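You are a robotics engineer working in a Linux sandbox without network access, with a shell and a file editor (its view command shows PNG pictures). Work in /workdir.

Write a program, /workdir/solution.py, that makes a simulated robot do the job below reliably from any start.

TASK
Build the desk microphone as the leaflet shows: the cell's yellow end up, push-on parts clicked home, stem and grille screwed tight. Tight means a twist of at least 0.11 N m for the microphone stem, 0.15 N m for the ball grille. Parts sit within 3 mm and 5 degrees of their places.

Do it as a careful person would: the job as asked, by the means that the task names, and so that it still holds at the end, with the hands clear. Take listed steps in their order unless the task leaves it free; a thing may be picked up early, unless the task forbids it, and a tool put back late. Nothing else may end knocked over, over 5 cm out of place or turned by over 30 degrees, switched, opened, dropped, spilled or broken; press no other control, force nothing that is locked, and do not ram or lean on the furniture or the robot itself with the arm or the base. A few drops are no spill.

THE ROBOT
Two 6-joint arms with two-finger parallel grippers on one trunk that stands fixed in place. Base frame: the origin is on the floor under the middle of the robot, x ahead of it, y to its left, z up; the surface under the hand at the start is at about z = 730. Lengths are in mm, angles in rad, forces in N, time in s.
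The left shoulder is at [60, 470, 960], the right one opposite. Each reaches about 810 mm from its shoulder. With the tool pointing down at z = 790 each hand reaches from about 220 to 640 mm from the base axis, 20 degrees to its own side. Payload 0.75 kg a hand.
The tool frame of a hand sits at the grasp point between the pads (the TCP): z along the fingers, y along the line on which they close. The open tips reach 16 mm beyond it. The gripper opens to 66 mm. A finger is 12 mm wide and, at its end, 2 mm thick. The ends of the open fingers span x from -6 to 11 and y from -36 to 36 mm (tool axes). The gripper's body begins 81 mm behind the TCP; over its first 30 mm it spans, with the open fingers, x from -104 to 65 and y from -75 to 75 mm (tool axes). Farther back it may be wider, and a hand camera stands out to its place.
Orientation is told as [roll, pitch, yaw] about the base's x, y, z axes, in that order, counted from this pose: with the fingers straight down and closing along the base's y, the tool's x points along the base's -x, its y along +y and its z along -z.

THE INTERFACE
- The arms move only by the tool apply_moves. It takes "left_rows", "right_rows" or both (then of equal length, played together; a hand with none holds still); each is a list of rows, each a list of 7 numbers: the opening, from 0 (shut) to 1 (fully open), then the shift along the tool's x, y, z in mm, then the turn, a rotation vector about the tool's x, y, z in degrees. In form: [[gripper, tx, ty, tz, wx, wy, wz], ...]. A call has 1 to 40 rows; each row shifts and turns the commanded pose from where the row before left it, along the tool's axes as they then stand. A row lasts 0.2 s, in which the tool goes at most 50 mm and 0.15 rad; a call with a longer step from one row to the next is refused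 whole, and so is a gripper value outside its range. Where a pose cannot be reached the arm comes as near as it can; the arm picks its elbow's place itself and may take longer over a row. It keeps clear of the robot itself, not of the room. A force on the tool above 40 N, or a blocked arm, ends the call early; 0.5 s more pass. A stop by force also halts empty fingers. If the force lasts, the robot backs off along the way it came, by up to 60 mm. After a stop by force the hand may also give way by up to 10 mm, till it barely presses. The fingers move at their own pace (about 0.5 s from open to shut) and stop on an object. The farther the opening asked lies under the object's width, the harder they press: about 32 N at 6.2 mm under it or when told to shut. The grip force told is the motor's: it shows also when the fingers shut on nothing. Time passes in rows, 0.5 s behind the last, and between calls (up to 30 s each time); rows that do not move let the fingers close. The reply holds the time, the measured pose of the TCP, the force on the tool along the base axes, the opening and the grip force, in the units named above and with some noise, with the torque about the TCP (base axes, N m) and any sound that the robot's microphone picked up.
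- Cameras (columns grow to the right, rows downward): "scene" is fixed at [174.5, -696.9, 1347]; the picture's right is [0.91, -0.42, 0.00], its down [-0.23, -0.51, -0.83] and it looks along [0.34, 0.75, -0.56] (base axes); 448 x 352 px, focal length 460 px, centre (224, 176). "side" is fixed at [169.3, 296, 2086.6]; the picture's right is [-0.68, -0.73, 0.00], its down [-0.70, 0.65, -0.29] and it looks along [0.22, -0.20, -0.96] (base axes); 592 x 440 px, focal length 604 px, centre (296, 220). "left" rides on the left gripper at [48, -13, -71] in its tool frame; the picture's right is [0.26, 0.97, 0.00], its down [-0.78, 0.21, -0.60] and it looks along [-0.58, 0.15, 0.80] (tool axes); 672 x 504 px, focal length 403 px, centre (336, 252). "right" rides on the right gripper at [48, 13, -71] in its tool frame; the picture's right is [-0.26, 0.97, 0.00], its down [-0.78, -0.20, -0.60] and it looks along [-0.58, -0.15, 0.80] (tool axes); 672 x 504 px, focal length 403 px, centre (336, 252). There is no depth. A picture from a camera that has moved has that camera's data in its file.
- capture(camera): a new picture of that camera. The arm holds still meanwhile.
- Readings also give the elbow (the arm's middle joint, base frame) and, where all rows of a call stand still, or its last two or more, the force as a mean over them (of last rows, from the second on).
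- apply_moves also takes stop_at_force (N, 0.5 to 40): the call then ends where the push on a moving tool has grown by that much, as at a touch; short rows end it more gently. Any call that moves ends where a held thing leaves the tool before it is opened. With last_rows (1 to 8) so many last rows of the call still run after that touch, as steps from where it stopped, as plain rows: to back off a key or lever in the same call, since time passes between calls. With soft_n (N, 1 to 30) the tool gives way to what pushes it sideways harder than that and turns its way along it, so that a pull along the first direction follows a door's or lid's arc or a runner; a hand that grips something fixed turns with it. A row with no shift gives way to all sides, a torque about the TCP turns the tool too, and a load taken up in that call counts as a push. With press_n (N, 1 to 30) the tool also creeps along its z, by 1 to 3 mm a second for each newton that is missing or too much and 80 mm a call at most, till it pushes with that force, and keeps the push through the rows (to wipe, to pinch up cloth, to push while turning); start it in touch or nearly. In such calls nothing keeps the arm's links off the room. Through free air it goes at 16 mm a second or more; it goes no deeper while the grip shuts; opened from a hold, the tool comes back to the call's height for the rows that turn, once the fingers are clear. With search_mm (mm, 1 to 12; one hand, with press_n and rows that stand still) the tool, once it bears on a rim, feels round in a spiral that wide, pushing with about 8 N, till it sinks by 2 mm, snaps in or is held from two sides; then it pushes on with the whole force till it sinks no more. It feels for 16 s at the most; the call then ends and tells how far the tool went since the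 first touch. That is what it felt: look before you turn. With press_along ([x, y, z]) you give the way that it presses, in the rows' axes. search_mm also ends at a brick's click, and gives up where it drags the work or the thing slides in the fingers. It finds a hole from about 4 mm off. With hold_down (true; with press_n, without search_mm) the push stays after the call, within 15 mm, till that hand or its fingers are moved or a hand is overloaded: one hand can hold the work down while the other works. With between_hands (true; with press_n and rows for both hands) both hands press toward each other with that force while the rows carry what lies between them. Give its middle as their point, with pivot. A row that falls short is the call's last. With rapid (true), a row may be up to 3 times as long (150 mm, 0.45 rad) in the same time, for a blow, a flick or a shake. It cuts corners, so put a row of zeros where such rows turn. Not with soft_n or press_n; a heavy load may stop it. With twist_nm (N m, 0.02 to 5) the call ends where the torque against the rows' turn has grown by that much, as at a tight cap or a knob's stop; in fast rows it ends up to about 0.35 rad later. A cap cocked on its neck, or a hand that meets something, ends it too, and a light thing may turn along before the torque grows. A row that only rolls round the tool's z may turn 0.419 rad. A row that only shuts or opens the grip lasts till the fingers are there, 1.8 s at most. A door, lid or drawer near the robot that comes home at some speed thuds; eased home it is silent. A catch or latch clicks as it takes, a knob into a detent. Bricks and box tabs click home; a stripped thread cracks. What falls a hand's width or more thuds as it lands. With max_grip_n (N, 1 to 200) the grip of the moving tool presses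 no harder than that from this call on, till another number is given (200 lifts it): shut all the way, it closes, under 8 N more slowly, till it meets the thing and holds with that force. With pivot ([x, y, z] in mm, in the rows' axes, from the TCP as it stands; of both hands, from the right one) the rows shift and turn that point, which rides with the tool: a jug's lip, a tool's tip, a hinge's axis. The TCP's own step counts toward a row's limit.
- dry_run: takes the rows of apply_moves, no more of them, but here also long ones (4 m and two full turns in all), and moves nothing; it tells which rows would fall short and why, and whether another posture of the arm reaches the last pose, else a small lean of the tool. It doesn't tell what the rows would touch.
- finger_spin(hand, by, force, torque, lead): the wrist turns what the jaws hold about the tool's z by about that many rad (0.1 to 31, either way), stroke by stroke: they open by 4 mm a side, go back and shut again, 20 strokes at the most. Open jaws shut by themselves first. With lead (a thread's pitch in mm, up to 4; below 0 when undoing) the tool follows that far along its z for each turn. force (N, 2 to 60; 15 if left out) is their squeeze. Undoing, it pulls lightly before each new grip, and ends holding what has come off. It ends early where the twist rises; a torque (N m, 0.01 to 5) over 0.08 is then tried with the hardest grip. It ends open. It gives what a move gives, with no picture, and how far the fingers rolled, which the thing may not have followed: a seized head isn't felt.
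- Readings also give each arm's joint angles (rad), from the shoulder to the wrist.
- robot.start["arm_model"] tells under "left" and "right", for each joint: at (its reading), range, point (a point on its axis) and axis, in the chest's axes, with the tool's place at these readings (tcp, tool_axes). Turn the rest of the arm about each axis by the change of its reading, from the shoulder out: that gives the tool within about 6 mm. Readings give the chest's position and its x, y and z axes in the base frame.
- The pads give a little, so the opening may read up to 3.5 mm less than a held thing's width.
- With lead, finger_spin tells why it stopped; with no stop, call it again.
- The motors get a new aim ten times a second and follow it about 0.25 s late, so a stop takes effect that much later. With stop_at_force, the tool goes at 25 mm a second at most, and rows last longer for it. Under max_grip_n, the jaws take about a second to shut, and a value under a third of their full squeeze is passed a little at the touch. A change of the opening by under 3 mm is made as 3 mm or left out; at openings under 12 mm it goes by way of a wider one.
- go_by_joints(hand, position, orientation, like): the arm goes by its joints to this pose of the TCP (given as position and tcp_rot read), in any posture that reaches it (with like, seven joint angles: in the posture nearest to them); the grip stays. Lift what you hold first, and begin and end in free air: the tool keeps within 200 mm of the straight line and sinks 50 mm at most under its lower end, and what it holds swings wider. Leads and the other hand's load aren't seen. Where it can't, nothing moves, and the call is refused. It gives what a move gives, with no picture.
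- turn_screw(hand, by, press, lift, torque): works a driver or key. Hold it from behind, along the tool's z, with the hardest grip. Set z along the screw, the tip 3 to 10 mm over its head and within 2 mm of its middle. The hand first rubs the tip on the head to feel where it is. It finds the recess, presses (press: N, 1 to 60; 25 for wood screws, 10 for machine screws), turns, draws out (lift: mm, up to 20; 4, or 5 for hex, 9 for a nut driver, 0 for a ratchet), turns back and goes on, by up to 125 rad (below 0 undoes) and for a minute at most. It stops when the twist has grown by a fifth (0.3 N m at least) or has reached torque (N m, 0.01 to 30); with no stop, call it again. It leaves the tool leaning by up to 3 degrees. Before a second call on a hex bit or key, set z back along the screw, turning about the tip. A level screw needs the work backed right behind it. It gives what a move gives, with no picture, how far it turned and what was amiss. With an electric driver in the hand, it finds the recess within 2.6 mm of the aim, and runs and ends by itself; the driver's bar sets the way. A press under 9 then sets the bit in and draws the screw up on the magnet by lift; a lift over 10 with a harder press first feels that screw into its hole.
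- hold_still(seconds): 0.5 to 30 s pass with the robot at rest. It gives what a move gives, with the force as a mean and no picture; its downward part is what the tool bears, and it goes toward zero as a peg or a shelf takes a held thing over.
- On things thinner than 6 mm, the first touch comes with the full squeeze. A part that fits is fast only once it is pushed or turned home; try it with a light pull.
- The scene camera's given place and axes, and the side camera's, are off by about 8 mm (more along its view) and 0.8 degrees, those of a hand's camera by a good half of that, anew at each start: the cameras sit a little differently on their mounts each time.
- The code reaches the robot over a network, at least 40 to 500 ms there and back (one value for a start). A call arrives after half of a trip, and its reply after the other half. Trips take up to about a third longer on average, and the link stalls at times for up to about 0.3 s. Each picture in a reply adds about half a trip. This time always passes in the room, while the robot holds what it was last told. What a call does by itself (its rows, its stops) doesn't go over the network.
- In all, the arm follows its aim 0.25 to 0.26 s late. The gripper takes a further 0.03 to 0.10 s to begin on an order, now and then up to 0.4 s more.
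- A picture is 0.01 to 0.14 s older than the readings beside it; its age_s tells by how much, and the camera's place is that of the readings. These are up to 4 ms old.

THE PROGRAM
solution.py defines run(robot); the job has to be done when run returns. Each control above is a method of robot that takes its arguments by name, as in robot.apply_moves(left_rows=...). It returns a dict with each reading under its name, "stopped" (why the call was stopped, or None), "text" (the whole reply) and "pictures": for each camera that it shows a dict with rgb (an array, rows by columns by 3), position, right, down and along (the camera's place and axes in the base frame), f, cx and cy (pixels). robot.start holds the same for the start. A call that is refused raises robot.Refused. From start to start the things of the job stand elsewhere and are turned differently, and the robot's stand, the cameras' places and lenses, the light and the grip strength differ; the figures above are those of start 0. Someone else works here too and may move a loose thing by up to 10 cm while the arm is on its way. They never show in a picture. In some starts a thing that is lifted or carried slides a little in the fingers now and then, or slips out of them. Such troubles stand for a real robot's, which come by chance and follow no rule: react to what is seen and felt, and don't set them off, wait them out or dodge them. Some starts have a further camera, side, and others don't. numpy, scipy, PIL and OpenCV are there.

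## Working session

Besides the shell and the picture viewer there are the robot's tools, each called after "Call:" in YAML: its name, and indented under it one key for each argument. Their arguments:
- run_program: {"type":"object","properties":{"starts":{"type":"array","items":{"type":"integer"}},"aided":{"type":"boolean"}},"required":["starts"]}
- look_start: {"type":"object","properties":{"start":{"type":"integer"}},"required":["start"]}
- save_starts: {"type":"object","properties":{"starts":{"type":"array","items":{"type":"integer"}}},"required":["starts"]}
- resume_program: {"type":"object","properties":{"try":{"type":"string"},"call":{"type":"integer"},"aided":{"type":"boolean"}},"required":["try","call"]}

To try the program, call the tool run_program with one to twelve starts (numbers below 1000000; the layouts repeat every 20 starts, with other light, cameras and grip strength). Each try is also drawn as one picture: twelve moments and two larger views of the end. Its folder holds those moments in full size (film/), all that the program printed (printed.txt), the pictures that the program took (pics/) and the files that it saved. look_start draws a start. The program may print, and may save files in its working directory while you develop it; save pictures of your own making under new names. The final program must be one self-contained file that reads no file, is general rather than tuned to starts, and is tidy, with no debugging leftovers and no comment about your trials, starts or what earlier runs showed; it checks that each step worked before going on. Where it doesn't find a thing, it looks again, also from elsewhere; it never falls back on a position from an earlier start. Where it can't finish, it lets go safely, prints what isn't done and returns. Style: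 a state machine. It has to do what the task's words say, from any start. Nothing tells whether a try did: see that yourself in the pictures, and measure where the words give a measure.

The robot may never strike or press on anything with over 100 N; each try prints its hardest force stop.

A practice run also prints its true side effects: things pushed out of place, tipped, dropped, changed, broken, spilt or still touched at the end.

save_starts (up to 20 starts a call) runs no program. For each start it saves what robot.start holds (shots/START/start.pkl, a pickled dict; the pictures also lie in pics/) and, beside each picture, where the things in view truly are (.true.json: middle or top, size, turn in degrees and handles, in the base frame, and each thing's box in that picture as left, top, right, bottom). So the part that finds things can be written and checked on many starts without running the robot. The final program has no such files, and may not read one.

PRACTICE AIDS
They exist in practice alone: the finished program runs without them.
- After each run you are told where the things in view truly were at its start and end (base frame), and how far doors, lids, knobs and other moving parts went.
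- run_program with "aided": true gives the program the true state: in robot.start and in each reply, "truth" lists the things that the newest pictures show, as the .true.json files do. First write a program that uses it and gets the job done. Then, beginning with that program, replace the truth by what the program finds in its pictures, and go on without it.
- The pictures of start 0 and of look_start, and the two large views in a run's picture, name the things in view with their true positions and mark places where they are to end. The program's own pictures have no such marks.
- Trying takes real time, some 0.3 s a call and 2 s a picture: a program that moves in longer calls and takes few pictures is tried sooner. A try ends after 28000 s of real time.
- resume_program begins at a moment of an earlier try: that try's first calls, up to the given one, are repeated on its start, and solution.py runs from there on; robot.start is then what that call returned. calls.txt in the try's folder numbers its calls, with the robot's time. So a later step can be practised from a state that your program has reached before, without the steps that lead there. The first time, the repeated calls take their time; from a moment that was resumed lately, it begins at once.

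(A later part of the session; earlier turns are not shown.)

```bash
cd /workdir; cat src/g_search.py src/h_space.py src/i_plan.py
```

```text
# ------------------------------------------------------------------ search

TRUNK_FRONT, TRUNK_LEVELS = 175.0, (780.0, 800.0, 820.0, 842.0)
LEAST_MERIT = {"base": 0.25, "cap": 0.22, "knob": 0.2, "stem": 0.12, "barrel": 0.13,
               "cell": 0.22, "ring": 0.22, "capsule": 0.17, "grille": 0.12}
GRID_STEP = 4.0
GRID = np.stack(np.meshgrid(np.arange(160, 720, GRID_STEP), np.arange(-600, 600, GRID_STEP), indexing="ij"), -1)


def grid_cell(points):
    cells = np.round((points[..., :2] - GRID[0, 0]) / GRID_STEP).astype(int)
    return tuple(np.moveaxis(np.clip(cells, 0, np.array(GRID.shape[:2]) - 1), -1, 0))


def lifted(places, z):
    return np.concatenate([places[..., :2], np.broadcast_to(z, places.shape[:-1])[..., None]], -1)


def seen_as(materials, views, points):
    """For each view: whether it shows these points in the colour of one of the materials."""
    pixels = [view.project(points) for view in views]
    return np.array([view.shows(uv) & (np.max([view.likeness(uv, m) for m in materials], 0) > 0.5)
                     for view, uv in zip(views, pixels)])


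class Board:
    """What stays put: the mat's outline, the wooden fittings on it, the leaflet and the robot's trunk."""

    def __init__(self, views, leaflet):
        self.leaflet = leaflet
        bare = cv2.morphologyEx(seen_as([MAT], views, lifted(GRID, BOARD_Z)).any(0).astype(np.uint8),
                                cv2.MORPH_OPEN, np.ones((2, 2)), anchor=(0, 0))
        _, labels, areas, _ = cv2.connectedComponentsWithStats(cv2.dilate(bare, np.ones((5, 5))))
        mat = (bare > 0) & (labels == 1 + np.argmax(areas[1:, cv2.CC_STAT_AREA]))
        inside = cv2.fillConvexPoly(bare * 0, cv2.convexHull(cv2.findNonZero(mat.astype(np.uint8))), 1)
        self.inset = GRID_STEP * (cv2.distanceTransform(inside, cv2.DIST_L2, 5)
                                  - cv2.distanceTransform(1 - inside, cv2.DIST_L2, 5))
        places = GRID[(self.inset > 12) & ~mat & ~self.behind_leaflet(GRID, 15)]
        columns = lifted(places[:, None] + np.zeros((8, 1)), BOARD_Z + 4.0 * np.arange(8))
        solid = np.cumprod(~seen_as([MAT], views, columns).any(0), 1) > 0
        votes = [seen_as(materials, views, columns[:, 1]).sum(0) for materials in ([WOOD], PART_MATERIALS)]
        wooden = votes[0] > votes[1]
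        self.fittings = columns[wooden][solid[wooden]]
        sheet = np.stack(np.meshgrid(np.arange(-225, 226, 15) - leaflet[1], np.arange(0, 301, 15)), -1).reshape(-1, 2)
        sheet = sheet_points(leaflet[0], sheet)
        self.stand = np.vstack([sheet, lifted(sheet[-31:] + 100 * EX, BOARD_Z)])
        trunk = list(itertools.product([TRUNK_FRONT], range(-600, 601, 15), TRUNK_LEVELS))
        self.points = np.vstack([self.fittings, self.stand, trunk])

    def behind_leaflet(self, points, margin):
        offset = points[..., :2] - self.leaflet
        return (offset[..., 0] > -margin) & (np.abs(offset[..., 1]) < LEAFLET_SIZE[0] / 2 + margin)

    def level(self, points):
        return np.where(self.inset[grid_cell(points)] > -2 * GRID_STEP, BOARD_Z, TABLE_Z)


def attitudes(name):
    """The ways a part can rest: its axes, and the height of its middle over the ground."""
    shape, lying = SHAPES[name], np.radians(76 if name == "grille" else 90)
    count = 1 if name in ("base", "ring") else 2 if name in ("stem", "barrel", "grille") else 3
    for tilt in (0, lying, np.pi)[:count]:
        lift = np.max((shape.outline - (0, shape.height / 2)) @ (np.sin(tilt), -np.cos(tilt)))
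        for yaw in np.radians(range(0, 360, 15)) if tilt == lying else [0]:
            yield rot_z(yaw) @ rot_y(tilt), lift


def resting_freedom(thing, shift, rise):
    """The likely errors in the pose of a thing that rests on something level."""
    freedom, axis = np.diag(vec(shift, shift, rise, 0, 0, shift / 30)), thing.pose.R[:, 2]
    if abs(axis[2]) < 0.5:
        freedom[3, 3:] = np.cross(UP, axis) * (0.1 if thing.name == "grille" else 0.01)
        return freedom[[0, 1, 2, 3, 5]]
    return freedom[[0, 1, 2, 5] if thing.name == "base" else [0, 1, 2]]


def leaning_freedom(thing, shift, play):
    """The likely errors in the pose of a thing that may lean about its foot."""
    lever = thing.middle - thing.point(2)
    return np.vstack([np.eye(3, 6) * shift, *(play * np.r_[np.cross(axis, lever), axis] for axis in (EX, EY))])


def merit(match):
    return match.edges * match.colour * match.count / (match.count + 30)


def prominence(shape, R, middles, views):
    """How well a shape's colours, and not those around it, show with its middle at each of these points."""
    points, normals, materials = shape.skin(70)
    weights, sums = np.bincount(materials)[materials] ** -0.5, np.zeros((2, 2, len(middles)))
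    for view in views:
        near = np.flatnonzero((np.abs(view.project(middles) - view.centre) < view.centre + 40).all(-1))
        facing = unit(view.eye.p - middles[near]) @ R @ normals.T
        for tally, push, weight in zip(sums, (0, 6), (facing, 0.35 - np.abs(facing))):
            place, point = np.nonzero(weight > 0)
            offsets = (points + normals * push - UP * shape.height / 2) @ R.T
            uv = view.project(middles[near[place]] + offsets[point])
            weight = weight[place, point] * weights[point] * view.shows(uv)
            tally += [np.bincount(near[place], w, len(middles))
                      for w in (weight * view.likeness(uv, materials[point]), weight)]
    inside, around = sums[:, 0] / (sums[:, 1] + vec(0.05, 0.002)[:, None] * weights.sum())
    return inside - 0.7 * around + 0.1 * (R[2, 2] > 0.9)


def candidates(name, views, grounds, most):
    """The distinct poses at these points of the ground in which the part stands out best: `most` of each attitude."""
    shape, found, chosen = SHAPES[name], [], {1: [], 0: [], -1: []}
    coarse = grounds[(grounds[:, :2] % (2 * GRID_STEP) == 0).all(1)]
    for R, lift in attitudes(name):
        best = coarse[np.argsort(-prominence(shape, R, coarse + UP * lift, views))[:12]]
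        middles = grounds[(np.abs(grounds[:, None] - best) <= GRID_STEP).all(2).any(1)] + UP * lift
        found += [(score, middle, R) for score, middle in zip(prominence(shape, R, middles, views), middles)
                  if score > 0.2]
    for _, middle, R in sorted(found, key=lambda entry: -entry[0]):
        alike = chosen[round(R[2, 2])]
        if len(alike) < most and all(norm(middle - other.middle) > shape.radius or R[:, 2] @ other.pose.R[:, 2] < 0.8
                                     for other in alike):
            alike.append(Thing(name, Pose(middle - R[:, 2] * shape.height / 2, R)))
    return sum(chosen.values(), [])


def turn_to_match(things, views, pivot):
    """Turns the base, with what is fitted on it, about a point till its colours are met best."""
    def colour(yaw):
        for thing, start in zip(things, starts):
            thing.pose = start
            thing.move(pivot, vec(0, 0, 0, 0, 0, yaw))
        skins = [(view, *skin_in_sight(things, view, [])) for view in views]
        return sum(view.likeness(view.project(points), materials) @ weights
                   for view, points, materials, weights in skins) / (sum(skin[3].sum() for skin in skins) + 1e-6)

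    starts = [thing.pose for thing in things]
    colour(max(np.radians(range(0, 360, 5)), key=colour))


def likely_grounds(name, views, board, others):
    """The points of the mat, the table or the base's top over which the part's colours show."""
    grounds, shape = lifted(GRID, board.level(GRID)), SHAPES[name]
    own = seen_as(set(shape.materials), views, grounds + UP * min(shape.radius, shape.height) * 0.8).sum(0)
    shown = np.sum([view.shows(view.project(grounds)) for view in views], 0)
    likely = cv2.dilate((3 * own > shown).astype(np.uint8), np.ones((9, 9) if name == "ring" else (3, 3))) > 0
    likely &= ~board.behind_leaflet(GRID, 8) & (board.inset > -130) & (GRID[..., 0] > GRID[board.inset > 0, 0].min())
    for base in (other for other in others if other.name == "base"):
        gap = norm(GRID - base.pose.p[:2]) - base.shape.radius
        grounds[gap < -7, 2] = base.point(base.shape.height)[2]
        likely = (gap < -7) | likely & (gap > 7)
    return grounds[likely]


def without(solids, views):
    """Copies of the views in which these clouds of points are masked."""
    views = [copy.copy(view) for view in views]
    for view, points in itertools.product(views, solids):
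        ahead = (points - view.eye.p) @ view.eye.R[:, 2] > 40
        if ahead.any():
            view.cover(points[ahead])
    return views


def search(name, views, board, others, guess=None, reach=np.inf, rigour=1.0):
    """Looks for a resting part, within reach of where it is guessed to be; None if nothing matches."""
    def rate(thing, shift, blurs):
        match = align([thing], views, resting_freedom(thing, shift, 2), others, blurs)
        return merit(match) * (1 + 0.15 * thing.pose.R[2, 2])

    unexplained = without([board.stand, *(skin_of([other], 200)[0] for other in others)], views)
    grounds = likely_grounds(name, unexplained, board, others)
    if guess:
        grounds = grounds[norm((grounds - guess.middle)[:, :2]) < reach]
    low = grounds[:, 2] <= BOARD_Z
    things = candidates(name, unexplained, grounds[low], 4) + candidates(name, views, grounds[~low], 1)
    things += [Thing(name, guess.pose)] if guess else []
    things = sorted(things, key=lambda thing: -rate(thing, 3.5, (4, 2, 1.5)))[:3]
    for thing in [thing for thing in things if abs(thing.pose.R[2, 2]) < 0.5][:1]:
        things.append(Thing(name, thing.pose))
        things[-1].move(thing.middle, vec(0, 0, 0, 0, 0, np.pi))
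    rating, best = max(((rate(thing, 1.5, (2, 1)), thing) for thing in things),
                       key=lambda entry: entry[0], default=(0, None))
    return best if rating > rigour * LEAST_MERIT[name] else None


# -------------------------------------------------------------- free space

FOREARM_RADIUS = 45.0
PARK = (250, 420, 1020, 0, 0, -15)


def left_or_mirrored(arm, x, y, z, roll, pitch, yaw):
    """The joints for a TCP pose given for the left arm, which the right one mirrors."""
    mirror = -arm.chain.sign
    return arm.chain.joints(vec(x, mirror * y, z), tool_axes(mirror * roll, pitch, mirror * yaw))


def segment_distance(points, a, b):
    share = np.sum((points - a) * (b - a), -1) / (norm(b - a) ** 2 + 1e-9)
    return norm(points - a - np.clip(share, 0, 1)[..., None] * (b - a))


def hand_corners(opening):
    """The corners of convex solids that enclose the fingers, the camera, the gripper's two parts and the wrist."""
    fingers = np.vstack([finger_corners(opening, depth) * (1, side, 1) for depth in (0, 97) for side in (1, -1)])
    boxes = (((28, 68), (-34, 34), (-95, -57)), ((-36, 32), (-76, 76), (-125, -81)),
             ((-104, -30), (-38, 38), (-145, -92)), ((-45, 45), (-45, 45), (-240, -125)))
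    return [fingers, *(np.array(list(itertools.product(*box)), float) for box in boxes)]


def prism_corners(thing):
    ends = [revolve(vec(thing.shape.radius * 1.05, z), np.arange(8) * np.pi / 4) for z in (0, thing.shape.height)]
    return thing.pose.p + np.vstack(ends) @ thing.pose.R.T


def arm_points(arm, rolls=(0,)):
    """Points on an arm's hand, at these further rolls of the wrist, and on its forearm."""
    (p, R), joints, _ = arm.chain.links(arm.q)
    hand = np.vstack([np.linspace(a, b, 4) for corners in hand_corners(arm.width)
                      for a, b in itertools.combinations(corners[ConvexHull(corners).vertices], 2)])
    forearm = np.linspace(joints[2], joints[3], 10)[:, None] + FOREARM_RADIUS * np.vstack([np.eye(3), -np.eye(3)])
    return np.vstack([*(p + hand @ (R @ rot_z(roll)).T for roll in rolls), *forearm])


def descent(point, R, height=40):
    """The poses at both ends of a way straight down onto a point."""
    return [Pose(point, R), Pose(point + UP * height, R)]


def strain(q):
    """How badly a posture lends itself to fine steering."""
    if not within_limits(q, 0.2) or q[2] < 0.7 or q[4] < 0.3:
        return np.inf
    return 6 * max(0, 1.2 - q[2]) ** 2 + 4 * max(0, 0.8 - q[4]) ** 2 + 0.15 * q[3] ** 2 + 0.03 * q[5] ** 2


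class Space:
    """The room that an arm has among some points, at an opening of its fingers and with what they hold."""

    def __init__(self, chain, points, opening, held=None):
        self.chain, self.points = chain, points
        self.corners = hand_corners(opening) + ([prism_corners(held)] if held else [])
        self.planes = [np.unique(ConvexHull(corners).equations.round(5), axis=0) for corners in self.corners]

    def clearance(self, q, skim=0.0):
        """The least gap; the fingers and what they hold may be nearer to the mat by `skim`."""
        (p, R), joints, _ = self.chain.links(q)
        local = (self.points - p) @ R
        local = local[norm(local + 70 * UP) < 240]
        gaps = [np.min(np.max(local @ planes[:, :3].T + planes[:, 3], 1), initial=99) for planes in self.planes]
        heights = [p[2] + np.min(corners @ R[2]) - BOARD_Z + allowance
                   for corners, allowance in zip(self.corners, (skim, 0, 0, 0, 0, skim))]
        return min(*gaps, *heights, segment_distance(self.points, joints[2], joints[3]).min() - FOREARM_RADIUS)

    def posture(self, poses, tip, yaws=range(0, 360, 15)):
        """The least cost of putting the tip at all these poses, turned by one yaw, and the first one's axes."""
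        options = []
        for yaw in map(rot_z, np.radians(yaws)):
            postures = [self.chain.joints(p - yaw @ R @ tip, yaw @ R) for p, R in poses]
            options.append((max(map(strain, postures)), yaw @ poses[0].R, postures))
        best = (np.inf, poses[0].R)
        for cost, axes, postures in sorted(options, key=lambda option: option[0]):
            if cost >= best[0]:
                break
            gap = min(self.clearance(q, 35) for q in postures)
            cost += 3 * max(0, 1 - gap / 25) ** 2 if gap > 3 else np.inf
            best = min(best, (cost, axes), key=lambda option: option[0])
        return best

    def raised(self, q, height):
        """The posture with the same tool axes higher up, drawn toward the shoulder if need be."""
        p, R = self.chain.tool(q)
        for pull in range(0, 200, 20):
            higher = self.chain.joints(p + UP * height + pull * unit(at_height(self.chain.shoulder - p, 0)), R)
            if within_limits(higher, 0.05) and higher[2] > min(q[2], 0.7) - 0.05 and norm(higher - q) < 1.5:
                return higher
        return q

    def route(self, start, end, park):
        """Joint stops of the shortest way, of a few raised ones, that keeps its distance."""
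        def shortfall(stops):
            worst = 0.0
            for a, b in zip([start, *stops], stops):
                for q in np.linspace(a, b, int(np.abs(b - a) @ vec(22, 22, 16, 9, 9, 5)) + 2)[1:]:
                    p = self.chain.tool(q).p
                    wanted = min(30, *(gap + norm(p - place) / 4 for gap, place in ends)) - 5
                    worst = max(worst, wanted - self.clearance(q))
                    if worst > least:
                        return worst
            return worst

        ends = [(self.clearance(q), self.chain.tool(q).p) for q in (start, end)]
        least, best = 12.0, None
        for via in ([], [park]):
            for up, down in sorted(itertools.product((0, 50, 110, 180), repeat=2), key=sum):
                stops = [self.raised(start, up)] * (up > 0) + via + [self.raised(end, down)] * (down > 0) + [end]
                lack = shortfall(stops)
                if lack <= 0:
                    return stops
                if lack < least:
                    least, best = lack, stops
        if best is None:
            raise Trouble(f"the {self.chain.side} arm has no clear way")
        return best


# ---------------------------------------------------------------- planning

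# The parts in the leaflet's order.  Levels are those of a part's bottom over its carrier's: where
# it meets the carrier, where it rests once it is led in, and where it is home.  Grips are heights
# on the part, for taking it standing and lying; the finger ends go past them by `bite`.  `slants`
# bound the hand's lean, in degrees, while it fits the part.
Part = namedtuple("Part", "carrier place meets rests home grips bite slants fixing")
PARTS = {
    "cap": Part("base", POSTS["talk post"][:2], 32.0, 26.0, 25.0, (9, 9), 5, (-52, 52), "click"),
    "knob": Part("base", POSTS["gain post"][:2], 35.3, 26.8, 25.5, (9, 9), 5, (-52, 52), "click"),
    "stem": Part("base", POSTS["stud"][:2], 36.0, 29.0, 24.0, (51, 52), 6, (-6, 6), "screw"),
    "barrel": Part("stem", (0, 0), 72.0, 65.0, 60.0, (69, 53), 5, (-6, 6), "click"),
    "cell": Part("barrel", (0, 0), 87.0, 58.0, 44.0, (37, 38), 4, (-52, 52), "drop"),
    "ring": Part("barrel", (0, 0), 94.0, 60.0, 60.0, (7, 7), 3.5, (-37, 37), "drop"),
    "capsule": Part("barrel", (0, 0), 94.0, 81.5, 81.0, (16, 15), 5, (-52, 52), "click"),
    "grille": Part("barrel", (0, 0), 109.5, 74.2, 70.0, (31.4, 31.4), 7, (-52, -10), "screw"),
}
BASE_RADIUS, FINGER_ROOM = SHAPES["base"].radius, 16.0
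LEANS = (0, -15, -25, -35, 20)           # degrees of pitch; below 0 the camera's side is the lower one

Grasp = namedtuple("Grasp", "cost arm point R tip opening")
Place = namedtuple("Place", "cost kind point R")         # where the grip goes: "seat", "stand" or "lay"
NOWHERE = Place(np.inf, None, None, None)


def cheapest(options, default=None):
    return min((option for option in options if option.cost < np.inf), key=lambda o: o.cost, default=default)


def slant(held):
    """How far, in degrees, the hand leans when the thing in it is upright."""
    return np.degrees(np.arctan2(held.pose.R[0, 2], -held.pose.R[2, 2]))


def righting(held, direction=UP):
    """Tool axes, of yaw zero, that point the held thing's top in a direction."""
    return swing(DOWNWARD @ held.pose.R[:, 2], direction) @ DOWNWARD


class World:
    """Where things are, and what follows from that for grasps, places and ways."""

    def __init__(self, arms, board):
        self.arms, self.board = arms, board
        self.things, self.fitted, self.berth, self.builder = {}, ["base"], None, None

    @property
    def assembly(self):
        return [self.things[name] for name in self.fitted]

    @property
    def stud(self):
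        return self.things["base"].pieces[1].pose.p

    @property
    def lean(self):
        """How far, in degrees, the barrel with all that it carries stands from upright."""
        return np.degrees(norm(self.things["barrel"].pose.R[:2, 2])) if "barrel" in self.fitted else 0.0

    def besides(self, *names):
        return [thing for name, thing in self.things.items() if name not in names]

    def partner(self, arm):
        return self.arms[1 - self.arms.index(arm)]

    def seat(self, name, level):
        """The pose of a part that is at this level over its place."""
        part = PARTS[name]
        return placed(self.things[part.carrier].pose, Pose(vec(*part.place, level), np.eye(3)))

    def mount(self, name):
        self.things[name] = Thing(name, self.seat(name, PARTS[name].home))
        self.fitted = self.fitted + [name] * (name not in self.fitted)

    def unmount(self, name):
        del self.things[name]
        self.fitted = self.fitted[:-1]

    def restack(self):
        """Puts all fitted parts exactly at their places on the base."""
        for name in self.fitted[1:]:
            self.mount(name)

    def shift_assembly(self, shift):
        for thing in self.assembly:
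            thing.pose = Pose(thing.pose.p + at_height(shift, 0), thing.pose.R)

    def foreseen(self, name):
        """The world as it will be when this part's turn has come."""
        world = copy.copy(self)
        world.things = {key: Thing(key, thing.pose) for key, thing in self.things.items()}
        world.shift_assembly(self.berth - self.stud)
        for earlier in itertools.takewhile(lambda other: other != name, PARTS):
            if earlier not in world.fitted:
                world.mount(earlier)
        return world

    def points(self, *without, axis=None):
        """Points on all obstacles, leaving out the named things and what lies about an upright axis."""
        clouds = [skin_of([thing], 400 if thing.name == "base" else 100)[0] for thing in self.besides(*without)]
        points = np.vstack([self.board.points, *clouds])
        return points if axis is None else points[norm((points - axis)[:, :2]) > 30]

    def space(self, arm, **leaving_out):
        points = np.vstack([self.points(**leaving_out), arm_points(self.partner(arm))])
        return Space(arm.chain, points, arm.width, arm.held)

    def reach(self, points, tip, opening, arms, leans=(*LEANS, -45), without=()):
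        """The best way for an empty hand to put its tip at all these points, with the same axes."""
        obstacles, options = self.points(*without, axis=points[0]), []
        for arm, lean in itertools.product(arms, leans):
            poses = [pose for point in points for pose in descent(point, tool_axes(pitch=lean), 25)]
            cost, R = Space(arm.chain, obstacles, opening).posture(poses, tip)
            radial = abs(unit(points[-1] - points[0]) @ unit(at_height(points[0] - arm.chain.shoulder, 0)))
            options.append(Grasp(cost + 0.4 * (lean / 35) ** 2 - radial, arm, points[0], R, tip, opening))
        if cheapest(options) is None:
            raise Trouble("the work is out of the hand's reach")
        return cheapest(options)

    def grasps(self, thing):
        """The ways to take a thing: for each arm and lean, the best yaw."""
        part, axis, points = PARTS[thing.name], thing.pose.R[:, 2], self.points(thing.name)
        lying = abs(axis[2]) < 0.5
        point = thing.point(part.grips[int(lying)])
        room = point[2] - prism_corners(thing)[:, 2].min()
        leans = (19, 28, 40, -40, 0) if lying else LEANS if axis[2] > 0 else (40, -40)
        for arm, lean, spare in itertools.product(self.arms, leans, (FINGER_ROOM, 9)):
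            opening = min(2 * thing.shape.radius + spare, FULL_OPENING)
            space, angle = Space(arm.chain, points, opening), np.radians(lean)
            bite = min(part.bite, (room - 1.5 - 5 * abs(np.sin(angle))) / np.cos(angle))
            tip = vec(0.5 if part.fixing == "screw" and not lying else 3, 0, FINGER_END - bite)
            for yaws in ([[np.degrees(bearing(axis * end))] for end in (1, -1)] if lying else [range(0, 360, 15)]):
                cost, R = space.posture(descent(point, tool_axes(pitch=lean)), tip, yaws)
                yield Grasp(cost + 0.4 * (lean / 35) ** 2 + 0.1 * (FINGER_ROOM - spare), arm, point, R, tip, opening)

    def plan(self, thing, kinds=("seat", "stand", "lay")):
        """The grasp that gets a thing furthest along, with the whole cost; None if there is none."""
        best, sequels = None, {}
        for grasp in sorted(self.grasps(thing), key=lambda grasp: grasp.cost):
            limit = best.cost if best else np.inf
            if grasp.cost >= limit:
                break
            held = Thing(thing.name, relative(Pose(grasp.point - grasp.R @ grasp.tip, grasp.R), thing.pose))
            place = self.destination(grasp.arm, held, grasp.tip, kinds, limit - grasp.cost, sequels)
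            best = cheapest([grasp._replace(cost=grasp.cost + place.cost), *filter(None, [best])])
        return best

    def destination(self, arm, held, tip, kinds, limit=np.inf, sequels=None):
        """The best place for a thing held at `tip`: its seat, or a spot to take it from anew."""
        name, part, shape = held.name, PARTS[held.name], held.shape
        grip, opening = (tip - held.pose.p) @ held.pose.R[:, 2], min(2 * shape.radius + FINGER_ROOM, FULL_OPENING)
        best, sequels = NOWHERE, {} if sequels is None else sequels
        if "seat" in kinds and part.slants[0] < slant(held) < part.slants[1]:
            point = self.seat(name, part.rests + grip).p
            space = Space(arm.chain, self.points(name, axis=point), opening)
            cost, R = space.posture(descent(point, righting(held), part.meets - part.rests + 10), tip)
            best = Place(cost, "seat", point, R)
        axis = DOWNWARD @ held.pose.R[:, 2]
        level = vec(np.copysign(0.97, axis[0]), 0, np.clip(axis[2], -0.26, 0.26) * (axis[2] < -0.7))
        for kind, penalty, direction, height in (("stand", 3, UP, grip), ("lay", 12, unit(level), shape.radius + 2)):
            if kind not in kinds or axis @ direction < 0.3 or min(best.cost, limit) < penalty:
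                continue
            space = Space(arm.chain, self.points(name), opening)
            for nuisance, spot in self.spots(arm, held):
                if penalty + nuisance >= min(best.cost, limit):
                    break
                poses = descent(spot + UP * height, righting(held, direction))
                if kind == "lay":
                    poses.append(Pose(poses[1].p, tool_axes(pitch=35, yaw=np.degrees(bearing(direction)))))
                cost, R = space.posture(poses, tip)
                cost += penalty + nuisance
                if kind == "stand" and cost < min(best.cost, limit):
                    if tuple(spot) not in sequels:
                        sequels[tuple(spot)] = self.foreseen(name).plan(Thing(name, Pose(spot, np.eye(3))), ["seat"])
                    cost += sequels[tuple(spot)].cost if sequels[tuple(spot)] else np.inf
                best = cheapest([best, Place(cost, kind, spot + UP * height, R)], NOWHERE)
        return best

    def spots(self, arm, thing):
        """Free places on the mat, well apart, with the nuisance of using each, least first."""
        places, base = GRID[::3, ::3][self.board.inset[::3, ::3] > 35], self.things["base"].pose.p[:2]
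        gap = cKDTree(self.points(thing.name)[:, :2]).query(places)[0] - thing.shape.radius
        lane = segment_distance(places, base, base + (self.berth - self.stud)[:2]) - thing.shape.radius
        own, builder = (norm(places - one.chain.shoulder[:2]) for one in (arm, self.builder))
        fitter = builder if PARTS[thing.name].slants[0] > -10 else np.minimum(own, builder)
        apart = norm(places - self.berth[:2])
        nuisance = (np.maximum(0, 80 - gap) / 40) ** 2 + np.abs(apart - 170) / 150 \
            + np.maximum(0, own - 520) / 150 + np.maximum(0, fitter - 480) / 50
        usable, chosen = (gap > 25) & (lane > BASE_RADIUS + 28) & (apart > 115), []
        for i in sorted(np.flatnonzero(usable), key=lambda i: nuisance[i]):
            if len(chosen) < 24 and all(norm(places[i] - spot[:2]) > 45 for _, spot in chosen):
                chosen.append((nuisance[i], at_height(places[i], BOARD_Z)))
        return chosen

    def in_lane(self, points, shifts):
        """For each shift of the base, whether it would come near any of these points."""
        base, points = self.things["base"].pose.p[:2], points[:, None, :2]
        near = segment_distance(points, base, base + shifts[:, :2]) < BASE_RADIUS + 20
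        return (near & (np.sum((points - base) * shifts[:, :2], -1) > 0)).any(0)

    def choose_berth(self):
        """Where the stud is to be, so that the builder's hand can stand upright over it and the other can help."""
        long_parts = [thing for thing in self.besides() if thing.name in ("stem", "barrel")]
        self.builder = min(self.arms, key=lambda arm: sum(norm(t.middle - arm.chain.shoulder) for t in long_parts))
        centres = GRID[::2, ::2][(self.board.inset[::2, ::2] >= BASE_RADIUS) & (GRID[::2, ::2, 0] > TRUNK_FRONT + 85)]
        shifts = np.vstack([np.zeros(2), centres - self.things["base"].pose.p[:2]])
        studs = self.stud[:2] + shifts
        near, far = (norm(studs - arm.chain.shoulder[:2]) for arm in (self.builder, self.partner(self.builder)))
        shifts, studs, near, far = (values[(near < 525) & (far < 660)] for values in (shifts, studs, near, far))
        cost = np.maximum(0, near - 495) / 25 + np.maximum(0, far - 540) / 60 + norm(shifts) / 300
        cost += np.where(self.in_lane(self.board.fittings, shifts), np.inf, 0.5 * (norm(shifts) > 0))
        for thing in self.besides(*self.fitted):
            cost += 1.5 * self.in_lane(skin_of([thing], 60)[0], shifts)
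            cost += np.clip((130 - norm(studs - thing.middle[:2])) / 60, 0, 0.5)
        if not np.isfinite(cost).any():
            raise Trouble("there is no place for the base within reach of both hands")
        self.berth = at_height(studs[np.argmin(cost)], self.stud[2])

    def blocker(self):
        """A loose part that is in the base's way, or could not be taken once the base is at its berth."""
        for thing in sorted(self.besides(*self.fitted), key=lambda thing: list(PARTS).index(thing.name)):
            crowded = norm((thing.middle - self.berth)[:2]) < 160
            if (self.in_lane(skin_of([thing], 60)[0], (self.berth - self.stud)[None])[0]
                    or crowded and self.foreseen(thing.name).plan(thing) is None):
                return thing.name
        return None
```

```bash
cd /workdir; cat src/j_hands.py
```

```text
# ------------------------------------------------------------------ skills

THREAD_TURN, THREAD_PITCH, STROKE = 6 * np.pi, 1.5, 2.8
EMPTY_SIGHT = vec(-18, 38, 100)          # where an empty hand has a thing to look at it (tool axes)


class Hands:
    """What the states are made of: going, looking, taking hold and letting go."""

    def __init__(self, world):
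        self.world = world

    def travel(self, arm, q):
        if np.abs(q - arm.q).max() > 0.02:
            arm.sweep(self.world.space(arm).route(arm.q, q, left_or_mirrored(arm, *PARK)))

    def park(self, arm):
        if np.abs(left_or_mirrored(arm, *PARK) - arm.q).max() > 0.1:
            self.travel(arm, left_or_mirrored(arm, *PARK))

    def inspect(self, arm, target, R, sight=EMPTY_SIGHT):
        """Views of a point from two sides: with the point at `sight` in the tool, and at its mirror image."""
        space, views = self.world.space(arm), []
        inward = unit(at_height(arm.chain.shoulder - target, 0))
        for side in (1, -1):
            for share, lift, pull in itertools.product((1, 0.5, 0), (0, 25, 60), (0, 30, 60)):
                q = arm.chain.joints(target + lift * UP + pull * inward - R @ (sight * (1, side * share, 1)), R)
                if within_limits(q, 0.05) and q[2] > 0.45 and q[4] > 0.12 and space.clearance(q) > 14:
                    self.travel(arm, q)
                    views.append(arm.look())
                    break
        if not views:
            raise Trouble(f"the {arm.side} hand cannot get to where it should look")
        return views

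    def find_base(self, views):
        """Looks for the base, with what is fitted on it, all over the mat."""
        def rate(base):
            world.things["base"] = base
            world.restack()
            turn_to_match(world.assembly, views, base.middle)
            align(world.assembly, views, resting_freedom(base, 3, 2), (), (3, 1.5))
            return merit(align(world.assembly, views, resting_freedom(base, 1.5, 2), (), (2, 1))), base

        world = self.world
        bases = candidates("base", views, likely_grounds("base", views, world.board, []), 2)
        bases += [Thing("base", world.things["base"].pose)] if "base" in world.things else []
        rating, base = max(map(rate, bases), key=lambda entry: entry[0], default=(0, None))
        if rating < LEAST_MERIT["base"]:
            raise Trouble("the base was not found")
        world.things = {"base": base}
        world.restack()

    def find_assembly(self, views, carrier):
        """Corrects the pose of the base, and then that of the stem or the barrel, which may lean on it."""
        world, names = self.world, self.world.fitted
        world.restack()
        firm = [name for name in names if name in ("base", "cap", "knob", "stem")]
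        match = align(world.assembly[:len(firm)], views, resting_freedom(world.things["base"], 3, 2),
                      world.besides(*firm))
        world.restack()
        if carrier != "base":
            upper = world.assembly[names.index(carrier):]
            freedom = leaning_freedom(upper[0], 0.6 if merit(match) > 0.2 else 2.5, 0.05 if carrier == "barrel" else 0.01)
            match = align(upper, views, freedom, world.besides(*(thing.name for thing in upper)), (6, 3, 1.5, 1))
        if merit(match) < 0.8 * LEAST_MERIT[carrier]:
            raise Trouble(f"the {carrier} is not where it was")

    def find_lean(self):
        """Looks at the microphone from both sides, and measures how the barrel leans on the stem."""
        world, views = self.world, []
        world.restack()
        firm, upper = world.assembly[:4], world.assembly[4:]
        for arm in world.arms:
            self.park(world.partner(arm))
            arm.set_opening(FULL_OPENING)
            target = upper[0].point(20)
            R = tool_axes(pitch=-20, yaw=np.degrees(bearing(target - arm.chain.shoulder)))
            views += self.inspect(arm, target, R, vec(-85, 30, 125))
        for view in views:
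            seen = [Thing(thing.name, thing.pose) for thing in firm]
            align(seen, [view], np.diag([2, 2, 2, 0.01, 0.01, 0.01]), upper, (4, 2, 1, 1))
            view.eye = placed(firm[0].pose, relative(seen[0].pose, view.eye))
        if merit(align(upper, views, leaning_freedom(upper[0], 0.2, 0.05), firm, (6, 3, 1.5, 1))) < LEAST_MERIT["barrel"]:
            raise Trouble("the barrel is not where it was")

    def watch_held(self, arm, views, play):
        """Corrects the pose of the held thing in the hand, which may be off by `play` or have slid."""
        def fit(freedom, blurs):
            thing = Thing(arm.held.name, arm.held.pose)
            match = align([thing], [view.from_tool() for view in views], freedom, (), blurs)
            return match.edges + 0.7 * match.colour, match, thing

        lever = arm.held.middle - arm.tip
        firm = fit(np.diag([play, play, 0.4, 0.01, 0.012, 0.01]), (3, 2, 1))
        slid = fit(np.array([[*(views[0].tool.R[2] * 5), 0, 0, 0], [1.5, 0, 0, 0, 0, 0], [0, play, 0, 0, 0, 0],
                             [0, 0, 0, 0.01, 0, 0], 0.1 * np.r_[np.cross(EY, lever), EY]]), (6, 3, 1.5, 1))
        _, match, thing = slid if slid[0] > firm[0] + 0.08 else firm
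        if match.edges < 0.22:
            raise Trouble(f"the {thing.name} does not sit in the hand as it should")
        arm.held = thing
        for view in views:
            view.cover(view.tool.p + skin_of([arm.held], 200)[0] @ view.tool.R.T)

    def hover(self, arm, point, R):
        self.travel(arm, arm.joints(point, R))
        arm.goal = Pose(point, R)

    def come_down(self, arm, point, R, height, tolerance=0.7):
        """Goes to this height over a point, and from there down onto it."""
        self.hover(arm, point + UP * height, R)
        if arm.lower(point, tolerance) > 2.5:
            raise Trouble(f"the {arm.side} hand met something on its way down")

    def shut_on(self, arm, name, least, most, squeeze=200):
        arm.set_opening(0, squeeze)
        if not least - 7 < arm.width < most + 2:
            raise Trouble(f"the {arm.side} hand has not got hold of the {name}")

    def take(self, arm, thing, grasp):
        """Shuts the fingers on a thing as the grasp says."""
        arm.use_tip(grasp.tip)
        arm.set_opening(grasp.opening)
        self.come_down(arm, grasp.point, grasp.R, prism_corners(thing)[:, 2].max() - grasp.point[2] + 28, 1.0)
        width = thing.shape.width((grasp.point - thing.pose.p) @ thing.pose.R[:, 2])
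        self.shut_on(arm, thing.name, width, 2 * thing.shape.radius)

    def let_go(self, arm, top):
        """Opens the fingers and lifts them over this level."""
        arm.relax()
        arm.held = None
        arm.set_opening(arm.width + FINGER_ROOM + 2)
        ends = arm.chain.tool(arm.q)
        arm.glide(arm.goal.p + UP * max(top + 25 - (ends.p + ends.R[:, 2] * FINGER_END)[2], 25), pace=12)

    def hold_barrel(self, arm):
        """Takes the barrel from the side, low enough for the other hand to turn over it."""
        world, tip = self.world, vec(2, 0, 2)
        point = world.things["barrel"].point(32)
        space = Space(arm.chain, world.points(axis=point), FULL_OPENING)
        cost, R = space.posture([Pose(point, tool_axes(pitch=-82))], tip, range(0, 360, 10))
        if cost == np.inf:
            raise Trouble(f"the {arm.side} hand cannot get at the barrel")
        arm.set_opening(FULL_OPENING)
        self.find_assembly(self.inspect(arm, point, R, vec(-5, 25, 85)), "barrel")
        point = world.things["barrel"].point(32)
        arm.use_tip(tip)
        self.travel(arm, arm.joints(point - 55 * R[:, 2], R))
        for distance in (40, 28, 18, 10, 5, 2, 0):
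            arm.advance(point - distance * R[:, 2])
        self.shut_on(arm, "barrel", 31, 32, squeeze=22)
        arm.relax()

    def leave_barrel(self, arm):
        arm.set_opening(FULL_OPENING)
        arm.relax()
        arm.glide(arm.goal.p - 65 * arm.goal.R[:, 2], pace=12)

    def turn_tight(self, arm, thing, turned, twist):
        """Turns a part down its thread, stroke by stroke, till the wrist reads this twist; yields each step."""
        arm.use_tip(vec(0.5, 0, arm.tip[2]))
        point, tight = at_height(thing.pose.p, arm.pose.p[2]), 0
        arm.bear(at_height(point, arm.goal.p[2]), 3)
        while tight < 3:
            ahead = THREAD_TURN - 0.5 - turned
            if ahead < -3 * np.pi:
                raise Trouble(f"the {thing.name} does not come tight")
            room = STROKE - arm.chain.sign * arm.aim[5]
            if room < 0.05 or ahead < 0.1 and room < 0.4 and not tight:
                self.take_anew(arm, thing, point)
                continue
            angle = 0.015 if tight else min(room, max(min(ahead, 1.5), 0.04 if ahead > -1.2 else 0.2))
            arm.roll(angle)
            point[2] -= angle * THREAD_PITCH / (2 * np.pi)
            turned += angle
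            tight = tight + 1 if arm.reading("wrist_torque")[2] > twist else 0
            yield angle

    def take_anew(self, arm, thing, point):
        """Lets a screwed part go, turns the wrist back, and takes the part again at this point."""
        width, (_, R) = arm.width, arm.goal
        arm.set_opening(width + FINGER_ROOM)
        arm.glide(at_height(point, arm.goal.p[2] + 7))
        arm.roll(-STROKE - arm.chain.sign * arm.aim[5], pace=0.4)
        arm.lower(point, 1.0)
        self.shut_on(arm, thing.name, width, width + 2)
```

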